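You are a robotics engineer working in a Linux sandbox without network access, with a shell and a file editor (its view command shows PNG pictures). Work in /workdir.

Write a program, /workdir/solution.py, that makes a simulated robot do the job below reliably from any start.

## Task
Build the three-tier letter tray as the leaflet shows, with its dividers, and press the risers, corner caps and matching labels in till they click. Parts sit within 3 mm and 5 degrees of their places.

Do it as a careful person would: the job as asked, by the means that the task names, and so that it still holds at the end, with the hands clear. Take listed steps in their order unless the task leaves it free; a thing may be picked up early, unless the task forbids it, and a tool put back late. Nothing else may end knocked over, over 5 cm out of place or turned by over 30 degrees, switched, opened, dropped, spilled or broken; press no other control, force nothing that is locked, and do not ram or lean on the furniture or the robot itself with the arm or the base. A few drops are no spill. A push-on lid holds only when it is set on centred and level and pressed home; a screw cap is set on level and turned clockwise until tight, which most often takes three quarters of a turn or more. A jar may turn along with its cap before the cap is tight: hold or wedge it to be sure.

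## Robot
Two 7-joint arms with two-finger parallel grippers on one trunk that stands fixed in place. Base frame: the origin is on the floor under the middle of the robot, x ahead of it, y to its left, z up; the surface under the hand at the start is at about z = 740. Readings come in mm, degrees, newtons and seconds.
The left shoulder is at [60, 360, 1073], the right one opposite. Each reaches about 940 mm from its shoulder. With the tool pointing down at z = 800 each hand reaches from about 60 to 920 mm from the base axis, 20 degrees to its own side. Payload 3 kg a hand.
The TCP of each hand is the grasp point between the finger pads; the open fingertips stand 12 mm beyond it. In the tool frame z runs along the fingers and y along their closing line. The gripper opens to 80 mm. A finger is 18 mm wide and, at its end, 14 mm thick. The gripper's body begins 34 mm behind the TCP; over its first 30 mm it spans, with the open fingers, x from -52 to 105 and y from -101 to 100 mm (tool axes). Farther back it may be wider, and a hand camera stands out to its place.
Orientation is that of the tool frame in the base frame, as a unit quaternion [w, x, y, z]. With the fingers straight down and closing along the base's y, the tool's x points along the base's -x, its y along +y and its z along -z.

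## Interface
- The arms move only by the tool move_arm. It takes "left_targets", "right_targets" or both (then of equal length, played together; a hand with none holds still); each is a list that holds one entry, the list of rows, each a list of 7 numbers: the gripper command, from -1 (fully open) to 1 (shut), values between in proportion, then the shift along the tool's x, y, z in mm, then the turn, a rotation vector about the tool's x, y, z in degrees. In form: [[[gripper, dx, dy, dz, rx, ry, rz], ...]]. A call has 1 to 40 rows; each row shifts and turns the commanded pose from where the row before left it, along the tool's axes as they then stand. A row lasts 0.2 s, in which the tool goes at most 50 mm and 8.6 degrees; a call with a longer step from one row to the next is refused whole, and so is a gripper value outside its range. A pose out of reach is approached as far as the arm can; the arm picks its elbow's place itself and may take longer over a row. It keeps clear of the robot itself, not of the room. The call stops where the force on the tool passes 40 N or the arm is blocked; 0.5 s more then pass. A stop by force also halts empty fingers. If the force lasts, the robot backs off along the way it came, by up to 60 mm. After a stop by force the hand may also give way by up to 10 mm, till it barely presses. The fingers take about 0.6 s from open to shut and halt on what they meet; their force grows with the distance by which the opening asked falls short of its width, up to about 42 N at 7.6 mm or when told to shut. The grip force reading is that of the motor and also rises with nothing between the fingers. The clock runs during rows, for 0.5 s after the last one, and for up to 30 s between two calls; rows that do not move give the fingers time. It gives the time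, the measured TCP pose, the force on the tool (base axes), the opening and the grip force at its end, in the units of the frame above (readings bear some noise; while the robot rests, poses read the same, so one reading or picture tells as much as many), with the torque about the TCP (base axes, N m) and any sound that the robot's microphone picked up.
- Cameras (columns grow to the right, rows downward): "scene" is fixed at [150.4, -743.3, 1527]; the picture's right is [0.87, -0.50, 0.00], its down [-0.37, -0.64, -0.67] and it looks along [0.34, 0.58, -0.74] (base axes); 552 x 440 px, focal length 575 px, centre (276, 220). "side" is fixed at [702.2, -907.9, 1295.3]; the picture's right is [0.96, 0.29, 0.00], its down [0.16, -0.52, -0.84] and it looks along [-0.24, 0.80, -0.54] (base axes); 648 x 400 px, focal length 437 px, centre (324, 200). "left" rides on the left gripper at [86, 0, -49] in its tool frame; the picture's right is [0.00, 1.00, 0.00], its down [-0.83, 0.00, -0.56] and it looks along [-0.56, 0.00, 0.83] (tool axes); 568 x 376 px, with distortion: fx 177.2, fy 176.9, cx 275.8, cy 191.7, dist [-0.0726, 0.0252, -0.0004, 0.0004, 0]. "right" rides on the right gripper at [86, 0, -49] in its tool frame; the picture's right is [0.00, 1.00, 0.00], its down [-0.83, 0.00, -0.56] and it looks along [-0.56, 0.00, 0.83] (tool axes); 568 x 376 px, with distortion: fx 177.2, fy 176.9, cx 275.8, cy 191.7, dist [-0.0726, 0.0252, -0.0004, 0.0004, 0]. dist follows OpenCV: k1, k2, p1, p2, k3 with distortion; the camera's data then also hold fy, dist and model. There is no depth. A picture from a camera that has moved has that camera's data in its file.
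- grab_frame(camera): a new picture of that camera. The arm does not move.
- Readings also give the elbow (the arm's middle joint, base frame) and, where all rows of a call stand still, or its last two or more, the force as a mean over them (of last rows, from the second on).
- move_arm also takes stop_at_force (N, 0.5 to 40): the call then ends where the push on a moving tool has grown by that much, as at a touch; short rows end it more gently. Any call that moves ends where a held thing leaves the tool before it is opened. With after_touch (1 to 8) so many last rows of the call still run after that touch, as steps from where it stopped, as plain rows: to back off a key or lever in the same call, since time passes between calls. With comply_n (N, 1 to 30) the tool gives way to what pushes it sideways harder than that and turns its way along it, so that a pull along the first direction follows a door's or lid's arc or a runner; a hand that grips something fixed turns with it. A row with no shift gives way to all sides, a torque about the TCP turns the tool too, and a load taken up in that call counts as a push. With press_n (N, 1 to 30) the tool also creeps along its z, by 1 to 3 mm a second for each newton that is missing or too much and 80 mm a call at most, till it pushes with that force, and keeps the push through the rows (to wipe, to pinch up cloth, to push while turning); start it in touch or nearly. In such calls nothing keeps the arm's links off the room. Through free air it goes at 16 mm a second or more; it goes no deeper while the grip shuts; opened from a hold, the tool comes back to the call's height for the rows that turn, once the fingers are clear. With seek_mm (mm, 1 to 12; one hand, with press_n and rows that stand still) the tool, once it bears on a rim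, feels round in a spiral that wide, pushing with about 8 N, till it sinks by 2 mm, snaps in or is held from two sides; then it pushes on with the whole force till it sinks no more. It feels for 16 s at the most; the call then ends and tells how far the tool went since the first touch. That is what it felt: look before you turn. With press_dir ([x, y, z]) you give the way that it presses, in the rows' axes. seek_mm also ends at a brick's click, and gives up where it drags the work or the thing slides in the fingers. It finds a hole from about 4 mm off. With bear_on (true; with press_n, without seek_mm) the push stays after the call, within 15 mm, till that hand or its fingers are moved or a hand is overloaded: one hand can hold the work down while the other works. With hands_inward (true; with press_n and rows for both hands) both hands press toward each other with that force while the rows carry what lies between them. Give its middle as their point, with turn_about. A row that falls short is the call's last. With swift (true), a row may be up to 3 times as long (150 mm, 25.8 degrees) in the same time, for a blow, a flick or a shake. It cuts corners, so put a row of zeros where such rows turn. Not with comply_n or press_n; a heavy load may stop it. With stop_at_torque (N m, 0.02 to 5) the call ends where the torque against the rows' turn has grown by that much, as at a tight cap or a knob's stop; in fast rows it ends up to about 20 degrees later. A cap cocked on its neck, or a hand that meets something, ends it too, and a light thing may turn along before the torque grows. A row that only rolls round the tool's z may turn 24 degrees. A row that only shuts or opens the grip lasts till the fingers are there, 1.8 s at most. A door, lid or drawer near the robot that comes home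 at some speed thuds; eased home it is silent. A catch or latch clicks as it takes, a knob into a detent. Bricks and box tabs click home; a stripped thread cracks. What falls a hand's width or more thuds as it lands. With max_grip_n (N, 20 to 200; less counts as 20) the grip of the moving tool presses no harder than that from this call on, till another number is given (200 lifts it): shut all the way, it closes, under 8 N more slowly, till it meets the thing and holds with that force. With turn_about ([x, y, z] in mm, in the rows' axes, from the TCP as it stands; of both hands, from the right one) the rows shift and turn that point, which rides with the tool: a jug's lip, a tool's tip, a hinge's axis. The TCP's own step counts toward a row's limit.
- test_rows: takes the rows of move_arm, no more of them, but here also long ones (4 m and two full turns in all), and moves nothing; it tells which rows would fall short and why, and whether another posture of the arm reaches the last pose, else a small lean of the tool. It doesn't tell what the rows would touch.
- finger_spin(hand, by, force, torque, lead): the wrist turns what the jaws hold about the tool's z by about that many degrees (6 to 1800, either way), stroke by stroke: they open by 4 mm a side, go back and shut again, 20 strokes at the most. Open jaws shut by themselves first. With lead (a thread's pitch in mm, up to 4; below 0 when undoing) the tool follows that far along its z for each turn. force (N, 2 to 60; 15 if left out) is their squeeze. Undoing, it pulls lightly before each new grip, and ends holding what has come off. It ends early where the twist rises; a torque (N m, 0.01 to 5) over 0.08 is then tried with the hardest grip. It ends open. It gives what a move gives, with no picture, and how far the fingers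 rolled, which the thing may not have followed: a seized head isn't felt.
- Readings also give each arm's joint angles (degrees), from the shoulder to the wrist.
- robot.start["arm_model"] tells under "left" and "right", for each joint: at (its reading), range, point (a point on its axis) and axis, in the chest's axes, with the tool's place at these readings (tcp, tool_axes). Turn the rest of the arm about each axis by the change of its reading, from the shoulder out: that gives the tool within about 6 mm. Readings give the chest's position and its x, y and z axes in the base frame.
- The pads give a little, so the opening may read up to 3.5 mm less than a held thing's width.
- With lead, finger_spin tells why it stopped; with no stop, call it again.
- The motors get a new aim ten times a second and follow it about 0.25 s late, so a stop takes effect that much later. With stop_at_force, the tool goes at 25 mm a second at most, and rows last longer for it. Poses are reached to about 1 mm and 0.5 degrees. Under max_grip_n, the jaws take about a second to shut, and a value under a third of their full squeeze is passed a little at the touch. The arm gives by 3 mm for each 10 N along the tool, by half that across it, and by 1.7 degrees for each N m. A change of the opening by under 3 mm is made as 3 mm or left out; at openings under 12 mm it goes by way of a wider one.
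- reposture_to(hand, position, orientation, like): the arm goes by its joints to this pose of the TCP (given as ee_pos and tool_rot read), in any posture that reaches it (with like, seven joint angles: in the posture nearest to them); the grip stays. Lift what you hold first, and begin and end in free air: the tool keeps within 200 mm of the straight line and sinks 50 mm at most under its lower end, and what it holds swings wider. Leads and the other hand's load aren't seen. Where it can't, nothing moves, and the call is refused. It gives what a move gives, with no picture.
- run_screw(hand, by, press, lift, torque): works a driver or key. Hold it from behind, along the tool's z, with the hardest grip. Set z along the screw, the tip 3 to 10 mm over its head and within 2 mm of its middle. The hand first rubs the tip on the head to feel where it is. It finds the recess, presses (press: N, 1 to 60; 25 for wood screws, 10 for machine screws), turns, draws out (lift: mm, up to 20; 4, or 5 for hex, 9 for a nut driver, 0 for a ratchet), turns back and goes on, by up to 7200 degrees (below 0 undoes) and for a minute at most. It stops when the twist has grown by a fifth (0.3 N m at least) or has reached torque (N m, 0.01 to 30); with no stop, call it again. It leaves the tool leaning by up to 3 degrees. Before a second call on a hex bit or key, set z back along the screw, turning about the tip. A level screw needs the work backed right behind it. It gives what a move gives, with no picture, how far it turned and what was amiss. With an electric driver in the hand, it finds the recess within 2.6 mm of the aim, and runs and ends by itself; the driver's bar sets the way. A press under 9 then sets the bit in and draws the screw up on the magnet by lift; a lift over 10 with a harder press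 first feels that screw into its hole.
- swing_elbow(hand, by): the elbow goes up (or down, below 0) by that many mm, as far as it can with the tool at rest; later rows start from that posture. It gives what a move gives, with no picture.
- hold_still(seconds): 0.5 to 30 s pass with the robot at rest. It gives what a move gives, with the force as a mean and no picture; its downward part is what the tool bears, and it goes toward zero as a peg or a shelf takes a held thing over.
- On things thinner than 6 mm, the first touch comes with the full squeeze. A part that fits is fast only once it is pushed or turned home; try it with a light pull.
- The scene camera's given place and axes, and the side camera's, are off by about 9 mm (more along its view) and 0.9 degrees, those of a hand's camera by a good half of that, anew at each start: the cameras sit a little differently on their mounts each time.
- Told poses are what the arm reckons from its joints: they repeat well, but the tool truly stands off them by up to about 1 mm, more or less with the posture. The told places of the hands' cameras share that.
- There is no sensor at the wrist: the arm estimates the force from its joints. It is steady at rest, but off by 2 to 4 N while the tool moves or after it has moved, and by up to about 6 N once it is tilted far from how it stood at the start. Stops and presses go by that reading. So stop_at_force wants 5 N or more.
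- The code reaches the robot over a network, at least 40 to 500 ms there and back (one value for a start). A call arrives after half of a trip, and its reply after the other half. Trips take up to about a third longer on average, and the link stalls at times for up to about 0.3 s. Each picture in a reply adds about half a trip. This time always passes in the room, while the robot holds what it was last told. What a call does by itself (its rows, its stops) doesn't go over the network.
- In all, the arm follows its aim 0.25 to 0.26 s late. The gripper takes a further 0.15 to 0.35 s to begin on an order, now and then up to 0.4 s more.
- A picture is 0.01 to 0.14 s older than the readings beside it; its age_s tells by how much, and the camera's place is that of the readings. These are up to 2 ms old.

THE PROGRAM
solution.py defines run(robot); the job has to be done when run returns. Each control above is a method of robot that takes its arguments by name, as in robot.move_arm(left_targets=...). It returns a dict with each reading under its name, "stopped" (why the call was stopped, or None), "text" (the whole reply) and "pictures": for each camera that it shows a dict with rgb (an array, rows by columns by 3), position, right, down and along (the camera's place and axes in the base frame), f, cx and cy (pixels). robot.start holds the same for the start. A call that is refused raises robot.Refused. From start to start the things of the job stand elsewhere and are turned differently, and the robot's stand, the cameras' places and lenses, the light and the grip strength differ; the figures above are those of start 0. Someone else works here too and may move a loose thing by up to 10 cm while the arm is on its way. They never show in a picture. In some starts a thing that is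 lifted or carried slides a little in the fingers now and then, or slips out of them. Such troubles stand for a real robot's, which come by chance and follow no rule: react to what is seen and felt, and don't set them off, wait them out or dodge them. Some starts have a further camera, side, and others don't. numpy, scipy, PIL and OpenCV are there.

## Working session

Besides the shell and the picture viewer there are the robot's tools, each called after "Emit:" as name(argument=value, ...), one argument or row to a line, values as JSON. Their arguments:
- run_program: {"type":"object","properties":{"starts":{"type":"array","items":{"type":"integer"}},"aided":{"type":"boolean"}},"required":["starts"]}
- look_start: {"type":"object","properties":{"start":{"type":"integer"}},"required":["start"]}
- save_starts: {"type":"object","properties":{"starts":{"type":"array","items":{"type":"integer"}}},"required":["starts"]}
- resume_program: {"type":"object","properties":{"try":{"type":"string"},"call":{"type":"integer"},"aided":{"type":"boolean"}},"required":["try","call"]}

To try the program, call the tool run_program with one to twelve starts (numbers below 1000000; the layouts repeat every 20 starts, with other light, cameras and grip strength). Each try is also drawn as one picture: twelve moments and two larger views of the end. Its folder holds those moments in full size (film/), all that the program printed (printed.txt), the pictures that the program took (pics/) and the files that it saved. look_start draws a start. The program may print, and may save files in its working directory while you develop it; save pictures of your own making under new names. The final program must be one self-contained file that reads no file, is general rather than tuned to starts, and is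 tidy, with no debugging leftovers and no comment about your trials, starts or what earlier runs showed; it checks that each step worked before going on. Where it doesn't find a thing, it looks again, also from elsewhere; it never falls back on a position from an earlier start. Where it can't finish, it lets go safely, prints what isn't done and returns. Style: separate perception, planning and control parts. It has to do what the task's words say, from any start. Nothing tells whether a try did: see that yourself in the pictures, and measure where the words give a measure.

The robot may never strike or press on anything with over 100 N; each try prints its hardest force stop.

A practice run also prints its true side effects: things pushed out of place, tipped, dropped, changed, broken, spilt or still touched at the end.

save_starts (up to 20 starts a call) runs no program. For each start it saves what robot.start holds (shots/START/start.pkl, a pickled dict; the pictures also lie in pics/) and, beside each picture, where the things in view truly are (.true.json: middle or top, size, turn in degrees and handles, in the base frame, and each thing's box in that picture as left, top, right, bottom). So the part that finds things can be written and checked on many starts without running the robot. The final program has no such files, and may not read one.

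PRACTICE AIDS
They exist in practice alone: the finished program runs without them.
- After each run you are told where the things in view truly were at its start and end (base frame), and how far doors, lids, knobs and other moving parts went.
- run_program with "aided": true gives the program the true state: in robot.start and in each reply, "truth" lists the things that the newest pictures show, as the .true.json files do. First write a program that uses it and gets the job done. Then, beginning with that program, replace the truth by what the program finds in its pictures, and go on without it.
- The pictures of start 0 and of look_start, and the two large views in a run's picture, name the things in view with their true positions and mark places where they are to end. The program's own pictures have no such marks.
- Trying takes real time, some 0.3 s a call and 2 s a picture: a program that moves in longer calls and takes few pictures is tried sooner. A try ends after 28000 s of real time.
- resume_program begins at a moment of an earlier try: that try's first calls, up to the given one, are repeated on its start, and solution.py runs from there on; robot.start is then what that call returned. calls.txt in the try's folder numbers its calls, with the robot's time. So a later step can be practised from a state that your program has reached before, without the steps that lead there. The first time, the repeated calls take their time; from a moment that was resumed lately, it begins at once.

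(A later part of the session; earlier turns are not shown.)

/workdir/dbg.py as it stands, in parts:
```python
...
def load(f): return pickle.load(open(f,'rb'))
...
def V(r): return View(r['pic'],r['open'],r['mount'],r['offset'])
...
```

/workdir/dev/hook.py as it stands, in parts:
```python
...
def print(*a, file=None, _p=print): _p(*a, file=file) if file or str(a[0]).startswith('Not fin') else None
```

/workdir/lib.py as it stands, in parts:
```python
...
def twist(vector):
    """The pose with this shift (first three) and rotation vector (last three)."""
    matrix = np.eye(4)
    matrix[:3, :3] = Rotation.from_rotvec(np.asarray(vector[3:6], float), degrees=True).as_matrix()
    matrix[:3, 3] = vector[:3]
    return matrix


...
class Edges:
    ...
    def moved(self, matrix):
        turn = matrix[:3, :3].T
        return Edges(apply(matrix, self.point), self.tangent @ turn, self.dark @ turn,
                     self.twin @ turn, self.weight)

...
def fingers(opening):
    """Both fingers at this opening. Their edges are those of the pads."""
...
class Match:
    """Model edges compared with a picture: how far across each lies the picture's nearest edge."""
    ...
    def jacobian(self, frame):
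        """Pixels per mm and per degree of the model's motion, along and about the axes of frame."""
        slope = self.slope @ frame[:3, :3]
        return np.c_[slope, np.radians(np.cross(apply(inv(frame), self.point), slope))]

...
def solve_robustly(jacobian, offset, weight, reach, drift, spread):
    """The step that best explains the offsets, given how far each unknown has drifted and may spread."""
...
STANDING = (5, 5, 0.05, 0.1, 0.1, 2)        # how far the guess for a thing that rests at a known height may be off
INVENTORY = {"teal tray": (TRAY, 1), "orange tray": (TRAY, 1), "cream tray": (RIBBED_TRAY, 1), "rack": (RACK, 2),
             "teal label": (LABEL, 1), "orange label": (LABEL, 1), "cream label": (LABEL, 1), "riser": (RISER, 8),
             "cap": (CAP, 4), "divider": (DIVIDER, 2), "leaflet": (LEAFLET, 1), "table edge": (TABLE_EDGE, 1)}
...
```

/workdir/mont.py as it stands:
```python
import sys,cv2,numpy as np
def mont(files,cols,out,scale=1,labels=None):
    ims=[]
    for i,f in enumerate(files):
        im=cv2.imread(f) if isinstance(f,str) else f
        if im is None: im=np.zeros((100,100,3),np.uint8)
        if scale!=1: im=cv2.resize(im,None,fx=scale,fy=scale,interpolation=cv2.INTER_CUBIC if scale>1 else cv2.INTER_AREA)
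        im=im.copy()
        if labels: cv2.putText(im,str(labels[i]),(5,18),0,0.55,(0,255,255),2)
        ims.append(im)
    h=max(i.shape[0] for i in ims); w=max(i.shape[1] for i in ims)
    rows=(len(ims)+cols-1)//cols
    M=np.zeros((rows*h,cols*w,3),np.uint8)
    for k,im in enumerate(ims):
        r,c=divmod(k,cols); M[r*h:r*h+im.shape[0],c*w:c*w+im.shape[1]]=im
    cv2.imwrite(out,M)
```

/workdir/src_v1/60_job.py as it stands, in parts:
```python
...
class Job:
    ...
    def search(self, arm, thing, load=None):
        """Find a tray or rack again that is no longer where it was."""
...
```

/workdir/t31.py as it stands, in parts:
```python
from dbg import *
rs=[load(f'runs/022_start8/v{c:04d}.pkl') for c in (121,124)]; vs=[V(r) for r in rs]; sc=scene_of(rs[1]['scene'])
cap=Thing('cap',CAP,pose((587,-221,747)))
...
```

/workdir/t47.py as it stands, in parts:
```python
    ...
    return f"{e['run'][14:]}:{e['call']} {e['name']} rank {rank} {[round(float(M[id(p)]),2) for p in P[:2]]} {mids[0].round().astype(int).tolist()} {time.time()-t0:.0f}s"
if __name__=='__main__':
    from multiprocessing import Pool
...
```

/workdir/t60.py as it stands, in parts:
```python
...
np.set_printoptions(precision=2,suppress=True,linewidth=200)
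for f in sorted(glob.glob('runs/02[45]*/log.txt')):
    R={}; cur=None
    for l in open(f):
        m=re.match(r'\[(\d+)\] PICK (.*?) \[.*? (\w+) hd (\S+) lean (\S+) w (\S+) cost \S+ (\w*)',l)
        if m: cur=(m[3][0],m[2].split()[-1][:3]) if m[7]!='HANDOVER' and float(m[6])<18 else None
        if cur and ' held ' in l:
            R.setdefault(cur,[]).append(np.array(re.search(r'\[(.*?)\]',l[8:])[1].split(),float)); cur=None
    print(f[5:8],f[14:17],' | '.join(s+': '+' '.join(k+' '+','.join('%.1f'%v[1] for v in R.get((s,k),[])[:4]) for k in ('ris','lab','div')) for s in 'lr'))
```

```bash
cd /workdir && cat src/20_vision.py
```

```text
# ====================================================================== perception

NOMINAL_MOUNT = np.array([[0, -0.8268, -0.5625, 86.0], [1, 0, 0, 0], [0, -0.5625, 0.8268, -48.3], [0, 0, 0, 1]])
DIRECTIONS = np.radians(np.arange(8) * 22.5)
# Ways in which an edge may run in space; the level ones come first.
WAYS = np.array([(pose(yaw=yaw) @ pitched(rise))[:3, 0] for rise, step in ((0, 22.5), (30, 30), (60, 60), (90, 360))
                 for yaw in np.arange(0, 360 if rise else 180, step)])
COARSE, FINE = (8, 6, 4, 3, 2, 1.5, 1.5), (3, 2, 1.5, 1.5)


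class View:
    """One picture of a hand's camera. mount is where that camera really sits on the tool."""

    def __init__(self, picture, opening, mount=NOMINAL_MOUNT, offset=(0, 0, 0)):
        told = np.eye(4)
        told[:3, :3] = Rotation.from_matrix(np.c_[picture["right"], picture["down"], picture["along"]]).as_matrix()
        told[:3, 3] = np.array(picture["position"]) - offset
        self.tool = told @ inv(NOMINAL_MOUNT)
        self.mount, self.fingers = mount, fingers(round(opening, 1))
        self.image = np.asarray(picture["rgb"], np.float32)
        self.focal = np.array([picture["f"], picture.get("fy", picture["f"])])
        self.centre = np.array([picture["cx"], picture["cy"]]) - 0.5
        self.lens = np.array(picture.get("dist", np.zeros(5)), float)
        self.blank = np.zeros(self.image.shape[:2], bool)

    @property
    def camera(self):
        return self.tool @ self.mount

    def project(self, points):
        local = apply(inv(self.camera), points)
        depth = np.maximum(local[..., 2], 0.3 * norm(local[..., :2]) + 1e-6)
        x, y = local[..., 0] / depth, local[..., 1] / depth
        k1, k2, p1, p2, k3 = self.lens
        r2 = x * x + y * y
        scale = 1 + r2 * (k1 + r2 * (k2 + r2 * k3))
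        return np.stack([x * scale + 2 * p1 * x * y + p2 * (r2 + 2 * x * x),
                         y * scale + p1 * (r2 + 2 * y * y) + 2 * p2 * x * y], -1) * self.focal + self.centre

    def on_level(self, pixels, z):
        """Where the rays of these pixels meet the height z."""
        if not len(pixels):
            return np.zeros((0, 3))
        flat = cv2.undistortPoints(((pixels - self.centre) / self.focal)[:, None], np.eye(3), self.lens)[:, 0]
        rays = np.c_[flat, np.ones(len(flat))] @ self.camera[:3, :3].T
        return self.camera[:3, 3] + rays * (z - self.camera[2, 3]) / np.minimum(rays[:, 2:], -1e-3)

    def sample(self, pixels):
        pixels = pixels.astype(np.float32)
        return cv2.remap(self.image, pixels[..., 0], pixels[..., 1], cv2.INTER_CUBIC, None, cv2.BORDER_REPLICATE)

    def colours(self, points):
        return self.sample(self.project(points)[None])[0]

    def sees(self, points, blockers=(), hand_margin=0.7):
        """Which points lie in the picture, behind neither the hand nor the (shape, pose, margin) given."""
        pixels, eye = self.project(points), self.camera[:3, 3]
        seen = ((pixels > 3) & (pixels < np.array(self.image.shape[1::-1]) - 4)).all(1)
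        seen[seen] = ~self.blank[tuple(np.rint(pixels[seen]).astype(int).T[::-1])]
        for shape, where, margin in [(PALM, self.tool, hand_margin), (self.fingers, self.tool, hand_margin), *blockers]:
            if seen.any():
                back = inv(where)
                seen[seen] = ~shape.hides(apply(back, eye), apply(back, points[seen]), margin)
        return seen

    def edginess(self):
        """For each of eight directions, how clearly an edge runs that way through each pixel (0 to 255)."""
        smooth = cv2.GaussianBlur(self.image, (0, 0), 0.6)
        dx, dy = (cv2.Sobel(smooth, -1, *order, scale=1 / 8) for order in ((1, 0), (0, 1)))
        xx, xy, yy = (dx * dx).sum(2), (dx * dy).sum(2), (dy * dy).sum(2)
        total = xx + yy + max(36.0, 12 * float(np.median(xx + yy)))
        return np.array([np.clip(255 * ((yy - xx) * np.cos(2 * a) - 2 * xy * np.sin(2 * a)) / total, 0, 255)
                         for a in DIRECTIONS], np.uint8)

    def without(self, placed_shapes):
        """A copy of this view that is blind to the hand and to the edges of these shapes."""
        rows, columns = self.image.shape[:2]
        pixels = np.stack(np.meshgrid(np.arange(2.0, columns, 4), np.arange(2.0, rows, 4)), -1)
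        boards = [(shape, where, 5) for shape, where in placed_shapes if shape is LEAFLET]
        hidden = ~self.sees(self.on_level(pixels.reshape(-1, 2), TABLE_Z), boards, hand_margin=1.5)
        blank = cv2.resize(hidden.reshape(pixels.shape[:2]).astype(np.uint8), (columns, rows))
        wires = np.vstack([apply(where, np.r_[shape.wires, shape.edges.point] if shape.edges else shape.wires)
                           for shape, where in placed_shapes])
        wires = wires[self.sees(wires, [(shape, where, -1) for shape, where in placed_shapes])]
        blank[tuple(np.rint(self.project(wires)).astype(int).T[::-1])] = 1
        other = copy.copy(self)
        other.blank = cv2.dilate(blank, np.ones((5, 5))) > 0
        other.edginess = self.edginess * ~other.blank
        return other

    def edge_grid(self, xs, ys, z, ways=WAYS[:8]):
        """The edginess of a level grid of points, for each of the ways in which an edge might run through them."""
        points = np.stack(np.meshgrid(xs, ys, [z], indexing="ij"), -1)[:, :, 0]
        pixels, sight = self.project(points), points - self.camera[:3, 3]
        along_x, along_y = np.gradient(pixels, axis=(0, 1))
        along_z = (sight[..., :1] * along_x + sight[..., 1:2] * along_y) / np.maximum(-sight[..., 2:], 1)
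        size = np.array(self.image.shape[1::-1])
        inside = ((pixels > 1) & (pixels < size - 2)).all(-1)
        grid = np.zeros((len(ways), *inside.shape), np.uint8)
        if inside.any():
            blur = np.ones([1 + 2 * int(np.percentile(norm(along_x[inside]), 80) / 2)] * 2, np.uint8)
            edginess = np.array([cv2.dilate(channel, blur) for channel in self.edginess])
            slopes = np.stack([along_x[inside], along_y[inside], along_z[inside]]).astype(np.float32)
            column, row = np.rint(pixels[inside]).astype(int).T
            grid[:, inside] = edginess[direction_of(np.tensordot(ways.astype(np.float32), slopes, 1)), row, column]
        return grid


def direction_of(vectors):
    return np.rint(np.arctan2(vectors[..., 1], vectors[..., 0]) / DIRECTIONS[1]).astype(int) % 8


class Match:
    """Model edges compared with a picture: how far across each lies the picture's nearest edge."""

    def __init__(self, view, edges, reach):
        self.point = edges.point
        self.pixel = view.project(edges.point)
        slope = np.stack([view.project(edges.point + 0.05 * axis) - self.pixel for axis in np.eye(3)], -1) / 0.05
        along = np.einsum("nij,nj->ni", slope, edges.tangent)
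        length = norm(along) + 1e-9
        self.normal = np.c_[along[:, 1], -along[:, 0]] / length[:, None]
        self.slope = np.einsum("ni,nij->nj", self.normal, slope)
        to_twin = (self.slope * edges.twin).sum(1)
        self.inward = np.sign(to_twin)
        blurred = np.where(norm(edges.twin) > 0, np.clip((np.abs(to_twin) - 1.5) / 2.5, 0.2, 1) ** 2, 1)
        self.share = edges.weight * np.minimum(length, 1.5)
        self.offset, self.contrast = self._search(view, np.sign((self.slope * edges.dark).sum(1)), reach)
        self.weight = self.share * self.contrast ** 2 / (self.contrast ** 2 + 15 ** 2) * (blurred if reach < 3.5 else 1)

    def _search(self, view, dark_side, reach):
        if not len(self.point):
            return np.zeros(0), np.zeros(0)
        steps = np.arange(-reach - 1.0, reach + 1.01, 0.5)
        line = self.pixel[:, None] + steps[:, None] * self.normal[:, None]
        sideways = self.normal[:, None, ::-1] * (-1, 1)
        profile = sum(view.sample(line + k * sideways) for k in (-0.8, 0, 0.8)) / 3
        change = profile[:, 2:] - profile[:, :-2]
        strength, steps = norm(change), steps[1:-1]
        middle = strength[:, 1:-1]
        peak = (middle >= strength[:, 2:]) & (middle > strength[:, :-2])
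        peak &= change[:, 1:-1].sum(2) * dark_side[:, None] <= 0
        merit = peak * np.sqrt(middle) * np.exp(-(steps[1:-1] / reach) ** 2)
        best, rows = merit.argmax(1) + 1, np.arange(len(merit))
        before, at, after = (strength[rows, best + k] for k in (-1, 0, 1))
        offset = steps[best] + 0.25 * (before - after) / np.minimum(before - 2 * at + after, -1e-6)
        found = merit.max(1) > 0
        return offset * found, at * found

    def jacobian(self, frame):
        """Pixels per mm and per degree of the model's motion, along and about the axes of frame."""
        slope = self.slope @ frame[:3, :3]
        return np.c_[slope, np.radians(np.cross(apply(inv(frame), self.point), slope))]

    @property
    def agreeing(self):
        return (self.share * (np.abs(self.offset) < 0.7) * np.clip(self.contrast / 8 - 0.5, 0, 1)).sum()


def solve_robustly(jacobian, offset, weight, reach, drift, spread):
    """The step that best explains the offsets, given how far each unknown has drifted and may spread."""
    step, prior = np.zeros(len(spread)), 1 / np.asarray(spread, float) ** 2
    for _ in range(6):
        trust = weight / (1 + ((offset - jacobian @ step) / (0.3 * reach)) ** 2) / 0.5 ** 2
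        information = jacobian.T @ (jacobian * trust[:, None]) + np.diag(prior)
        step = np.linalg.solve(information, jacobian.T @ (trust * offset) - prior * drift)
    return step


def own_edges(view, shape, where):
    """The edges of a shape that face a camera."""
    eye = apply(inv(where), view.camera[:3, 3])
    edges = shape.edges_from(eye)
    return edges.only(~shape.hides(eye, edges.point, -0.3)).moved(where)


def visible_edges(view, group, others):
    """The edges of the (shape, pose) pairs in group that neither they nor the others hide."""
    eye = view.camera[:3, 3]
    edges = Edges.join([shape.edges_from(apply(inv(where), eye)).moved(where) for shape, where in group])
    blockers = [(s, p, -0.3) for s, p in group] + [(s, p, 1.2) for s, p in others]
    return edges.only(view.sees(edges.point, blockers))


def match_group(view, group, others, reach):
    return Match(view, visible_edges(view, group, others), reach)


def match_pads(view, reach):
    return Match(view, view.fingers.edges.moved(view.tool), reach)


class Fit:
    """The pose at which a rigid group of shapes best agrees with some views.

    members are (shape, pose in the group); spread is how far the guess may be off, along and
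    about its own axes. Narrow faces may all look a little too wide or too thin, which is a
    seventh unknown. score is the share of the visible edges that the pictures confirm.
    """

    def __init__(self, members, guess, views, spread, reaches=FINE, others=()):
        self.pose = guess
        for reach in reaches:
            group = [(shape, self.pose @ local) for shape, local in members]
            matches = [match_group(view, group, others, reach) for view in views]
            self.pose = self.pose @ twist(solve_robustly(
                np.vstack([np.c_[m.jacobian(self.pose), m.inward] for m in matches]),
                np.concatenate([m.offset for m in matches]), np.concatenate([m.weight for m in matches]),
                reach, np.r_[untwist(inv(guess) @ self.pose), 0], np.r_[spread, 0.3]))
        self.support = sum(m.agreeing for m in matches)
        self.score = self.support / max(sum(m.share.sum() for m in matches), 1.0)
        self.merit = self.score * self.support / (self.support + 20)


def sweep(templates, guess, reach, turn, cell, count):
    """Slide and turn level edges over the table; give the poses at which the pictures show them best.

    templates are (edges as they lie at guess, the views to look in).
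    """
    steps = np.ceil(np.broadcast_to(reach, 2) / cell).astype(int)
    radius = max(norm(edges.point[:, :2] - guess[:2, 3]).max(initial=cell) for edges, _ in templates)
    yaws = np.linspace(-turn, turn, 1 + 2 * int(np.ceil(np.radians(turn) * radius / cell)))
    scores = np.zeros((len(yaws), *(2 * steps + 1)), np.float32)
    for edges, views in templates:
        heights = np.rint(edges.point[:, 2] / (3 * cell))
        for height in np.unique(heights):
            layer = edges.only(heights == height)
            turned = [layer.moved(nudged(guess, [0, 0, 0, 0, 0, yaw]) @ inv(guess)) for yaw in yaws]
            cells = np.rint((np.array([t.point[:, :2] for t in turned]) - guess[:2, 3]) / cell).astype(int)
            low, high = cells.min((0, 1)), cells.max((0, 1))
            xs, ys = (guess[k, 3] + cell * np.arange(low[k] - steps[k], high[k] + steps[k] + 1) for k in (0, 1))
            grid = np.max([view.edge_grid(xs, ys, layer.point[:, 2].mean()) for view in views], axis=0)
            windows = np.lib.stride_tricks.sliding_window_view(grid, scores.shape[1:], axis=(1, 2))
            for score, t, (i, j) in zip(scores, turned, np.moveaxis(cells - low, 2, 1)):
                score += np.einsum("n,nij->ij", layer.weight.astype(np.float32), windows[direction_of(t.tangent), i, j])
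    return [nudged(guess, [*((peak[1:] - steps) * cell), 0, 0, 0, yaws[peak[0]]])
            for peak in highest_peaks(scores, count)]


def tumble(shape, turns, views, middle, reach, heights, cell, count):
    """The poses at which the views best show a shape that is turned in one of these ways.

    Its middle is within reach of the given one, and its lowest point is between the two heights.
    """
    steps = np.ceil(np.r_[np.broadcast_to(reach, 2), np.ptp(heights) / 2] / cell).astype(int)
    poses = [resting(shape, turn, middle[:2], np.mean(heights)) for turn in turns]
    templates = []
    for where in poses:
        edges = Edges.join([shape.edges_from(apply(inv(where), view.camera[:3, 3])) for view in views[:2]])
        length = np.cumsum(norm(edges.tangent) * edges.weight)
        templates.append(edges.only(np.searchsorted(length, (np.arange(64) + 0.5) / 64 * length[-1])).moved(where))
    cells = np.rint(np.array([edges.point for edges in templates]) / cell).astype(int)
    low, high = cells.min((0, 1)), cells.max((0, 1))
    xs, ys, zs = (cell * np.arange(low[k] - steps[k], high[k] + steps[k] + 1) for k in range(3))
    volume = np.array([np.sort([view.edge_grid(xs, ys, z, WAYS) for view in views], axis=0)[-3:].sum(0, np.uint16)
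                       for z in zs]).transpose(1, 2, 3, 0).copy()
    windows = np.lib.stride_tricks.sliding_window_view(volume, 2 * steps + 1, axis=(1, 2, 3))
    (best, which), by_turn = np.zeros((2, *windows.shape[4:]), int), []
    for index, (edges, (i, j, k)) in enumerate(zip(templates, np.moveaxis(cells - low, 2, 1))):
        score = windows[np.abs(edges.tangent @ WAYS.T).argmax(1), i, j, k].sum(0, np.uint16)
        by_turn.append((score.max(), index, np.unravel_index(score.argmax(), score.shape)))
        which[score > best] = index
        best = np.maximum(best, score)
    by_place = [(which[tuple(peak)], peak) for peak in highest_peaks(best, count)]
    found = []
    for index, peak in by_place + [entry[1:] for entry in sorted(by_turn, reverse=True)]:
        where = shifted(poses[index], (peak - steps) * cell)
        if len(found) < 2 * count and all(mismatch(shape, where, other) > 3 * cell for other in found):
            found.append(where)
    return found


def best_shifts(sightings, reach, cell, count=1):
    """The shifts at which the pictures show some edges best.

    sightings are (view, edges, frame); shifts and their reach go along the axes of each frame.
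    """
    axes = [cell * np.arange(-np.ceil(r / cell), np.ceil(r / cell) + 1) for r in reach]
    shifts = np.stack(np.meshgrid(*axes, indexing="ij"), -1)
    scores = np.zeros(shifts.shape[:3])
    for view, edges, frame in sightings:
        edginess = np.array([cv2.blur(cv2.dilate(channel, np.ones((3, 3))), (3, 3)) for channel in view.edginess])
        directions = direction_of(view.project(edges.point + 0.1 * edges.tangent) - view.project(edges.point))
        for point, direction, weight in zip(edges.point, directions, edges.weight):
            pixels = np.rint(view.project(point + shifts @ frame[:3, :3].T)).astype(int)
            column, row = np.moveaxis(np.clip(pixels, 0, np.array(edginess.shape[:0:-1]) - 1), -1, 0)
            scores += weight * edginess[direction, row, column]
    return shifts[tuple(highest_peaks(scores, count).T)]


def highest_peaks(scores, count):
    peaks = np.argwhere(scores == maximum_filter(scores, 5, mode="nearest"))
    return peaks[np.argsort(-scores[tuple(peaks.T)])[:count]]


def level_edges(edges, most):
    """At most so many of the edges that run level."""
    level = np.flatnonzero(np.abs(edges.tangent[:, 2]) < 0.2 * norm(edges.tangent))
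    return edges.only(level[::1 + len(level) // most])


def locate(members, guess, views, reach, turn, spread, others=()):
    """The best fit of a group that stands within reach mm and turn degrees of the guess."""
    group = [(shape, guess @ local) for shape, local in members]
    templates = [(level_edges(visible_edges(view, group, others), 200), [view]) for view in views]
    distance = min(norm(view.camera[:3, 3] - e.point).min(initial=400) for (e, _), view in zip(templates, views))
    cell = max(distance / 130, reach / 12)
    unmoved = Fit(members, guess, views, spread, FINE, others)
    moved = max((Fit(members, g, views, spread, FINE, others) for g in sweep(templates, guess, reach, turn, cell, 4)),
                key=lambda fit: fit.merit)
    return moved if moved.merit > 1.08 * unmoved.merit else unmoved


def find_mount(views):
    """Where a camera roughly sits on its tool, from how its finger pads show."""
    pads = [(v, v.fingers.edges.only(slice(None, None, 3)).moved(v.tool), v.tool) for v in views]
    shift = best_shifts(pads, (21, 18, 21), 1.5)[0]
    for view in views:
        view.mount = shifted(view.mount, -shift)
    return calibrate(views, [])


def calibrate(views, sightings):
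    """Where a camera sits on its tool, from its own finger pads and from trays seen from several sides.

    sightings are (tray, its views). The trays' poses are refined along with the camera's.
    """
    guesses = [tray.pose for tray, _ in sightings]
    told = [view.tool for view in views]
    correction = views[0].mount @ inv(NOMINAL_MOUNT)
    count = 6 * (1 + len(sightings) + len(views))
    spread = np.r_[[5, 5, 5, 1, 1, 1], [20, 20, 3, 0.1, 0.1, 5] * len(sightings), ([0.3] * 3 + [0.06] * 3) * len(views)]
    for reach in (5, 4, 3, 2, 2, 1.5, 1.5, 1.5):
        blocks = []
        for view in views:
            match = match_pads(view, min(reach, 3))
            blocks.append((match, {0: -match.jacobian(view.tool)}))
        for index, (tray, tray_views) in enumerate(sightings):
            for view in tray_views:
                match = match_group(view, [(tray.shape, tray.pose)], (), reach)
                moved = -match.jacobian(view.tool)
                blocks.append((match, {0: moved, 1 + index: match.jacobian(tray.pose),
                                       1 + len(sightings) + views.index(view): moved}))
        rows = []
        for match, columns in blocks:
            rows.append(np.zeros((len(match.offset), count)))
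            for index, block in columns.items():
                rows[-1][:, 6 * index:6 * index + 6] = block
        drift = np.concatenate([untwist(correction)]
                               + [untwist(inv(g) @ tray.pose) for g, (tray, _) in zip(guesses, sightings)]
                               + [untwist(inv(t) @ view.tool) for t, view in zip(told, views)])
        step = solve_robustly(np.vstack(rows), np.concatenate([m.offset for m, _ in blocks]),
                              np.concatenate([m.weight for m, _ in blocks]), reach, drift, spread)
        steps = [twist(s) for s in step.reshape(-1, 6)]
        correction = steps[0] @ correction
        for (tray, _), move in zip(sightings, steps[1:]):
            tray.pose = tray.pose @ move
        for view, move in zip(views, steps[1 + len(sightings):]):
            view.tool, view.mount = view.tool @ move, correction @ NOMINAL_MOUNT
    pads = [match_pads(view, 1.5) for view in views]
    return correction @ NOMINAL_MOUNT, sum(m.agreeing for m in pads) / sum(m.share.sum() for m in pads)
```

```bash
cd /workdir && cat > t61.py <<'E'
# lateral play of the pads against that of the held part
from dbg import *
import glob,re
from multiprocessing import Pool
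def pads(v,free=(0.02,1.5,0.02,0.01,0.01,0.01)):
    y=np.zeros(6)
    for reach in (4,3,2,1.5):
        m=Match(v,v.fingers.edges.moved(v.tool@twist(y)),reach)
        y=y+solve_robustly(m.jacobian(v.tool),m.offset,m.weight,reach,y,free)
    return y[1], m.agreeing/m.share.sum()
def go(f):
    out=[]; cur=None
    for l in open(f):
        m=re.match(r'\[(\d+)\] PICK (.*?) \[.*? (\w+) hd (\S+) lean (\S+) w (\S+) cost \S+ (\w*)',l)
        if m: cur=(m[3][0],m[2]) if m[7]!='HANDOVER' and float(m[6])<18 else None
        if cur and re.match(r'\[\d+\]   held ',l):
            c=int(l[1:l.index(']')]); d=np.array(re.search(r'\[(.*?)\]',l[8:])[1].split(),float)
            out.append((f[14:17],c,*cur,d[1],d[3],d[5],*pads(V(load(f[:-7]+f'v{c:04d}.pkl'))))); cur=None
    return out
if __name__=='__main__':
    R=sum(Pool(2).map(go,sorted(glob.glob('runs/02[45]*/log.txt'))),[])
    for k in ('riser','cap','teal label','orange label','cream label','divider','orange tray','cream tray'):
        a=np.array([r[4:] for r in R if r[3]==k])
        print(k,len(a),'sd part y %.2f pads %.2f diff %.2f mean %.2f corr %.2f roll %.2f yaw %.2f padscore %.2f min %.2f'%(a[:,0].std(),a[:,3].std(),(a[:,0]-a[:,3]).std(),(a[:,0]-a[:,3]).mean(),np.corrcoef(a[:,0],a[:,3])[0,1],a[:,1].std(),a[:,2].std(),a[:,4].mean(),a[:,4].min()))
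    for r in R:
        if 'label' in r[3] and (abs(r[4])>0.6 or abs(r[7])>0.6): print(r[:4],np.round(r[4:],2))
E
OMP_NUM_THREADS=1 python3 t61.py
```

```text
riser 161 sd part y 0.39 pads 0.06 diff 0.39 mean 0.05 corr 0.14 roll 0.23 yaw 0.20 padscore 0.66 min 0.48
cap 76 sd part y 0.22 pads 0.05 diff 0.23 mean 0.03 corr 0.02 roll 0.13 yaw 0.11 padscore 0.66 min 0.34
teal label 10 sd part y 0.33 pads 0.05 diff 0.33 mean -0.09 corr 0.02 roll 0.32 yaw 0.31 padscore 0.71 min 0.63
orange label 7 sd part y 0.72 pads 0.02 diff 0.72 mean 0.28 corr -0.14 roll 0.37 yaw 0.50 padscore 0.75 min 0.74
cream label 28 sd part y 0.50 pads 0.04 diff 0.51 mean -0.17 corr 0.02 roll 0.59 yaw 0.59 padscore 0.73 min 0.67
divider 33 sd part y 0.53 pads 0.07 diff 0.53 mean 0.02 corr 0.09 roll 0.45 yaw 0.12 padscore 0.73 min 0.59
orange tray 21 sd part y 0.23 pads 0.07 diff 0.24 mean -0.08 corr -0.04 roll 0.12 yaw 0.11 padscore 0.61 min 0.50
cream tray 18 sd part y 0.32 pads 0.07 diff 0.33 mean 0.00 corr 0.07 roll 0.22 yaw 0.13 padscore 0.59 min 0.37
('102', 128, 'l', 'teal label') [-0.73 -0.44 -0.58 -0.02  0.72]
('102', 558, 'l', 'cream label') [-1.41 -0.3  -0.36 -0.12  0.67]
('111', 582, 'l', 'cream label') [ 0.73  0.15  0.38 -0.07  0.76]
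('200', 1351, 'l', 'cream label') [-0.66  0.46 -0.02 -0.1   0.74]
('204', 156, 'l', 'teal label') [-0.63  0.37  0.24 -0.16  0.71]
('205', 313, 'r', 'orange label') [ 1.96  0.19 -0.65 -0.03  0.74]
('207', 506, 'l', 'cream label') [-1.22  1.22  1.18 -0.04  0.72]
('207', 740, 'l', 'cream label') [-1.02  1.33  1.14  0.    0.75]
('207', 955, 'l', 'cream label') [-0.85  1.38  1.18 -0.07  0.75]
('212', 1489, 'l', 'cream label') [-0.91  0.93  1.01  0.    0.74]
```

```bash
cd /workdir && cat build.sh && wc -l src/*.py && ls runs | tail -15
```

```text
#!/bin/bash
cd /workdir; cat src/*.py "$@" > solution.py; cat src/*.py > lib.py
    35 src/00_head.py
   403 src/10_geometry.py
   364 src/20_vision.py
   524 src/30_scene.py
   406 src/40_planning.py
   165 src/50_control.py
   178 src/55_lookout.py
   289 src/60_job.py
  2364 total
024_start114
024_start116
024_start117
024_start118
024_start119
025_start200
025_start201
025_start204
025_start205
025_start206
025_start207
025_start209
025_start212
025_start215
025_start219
```

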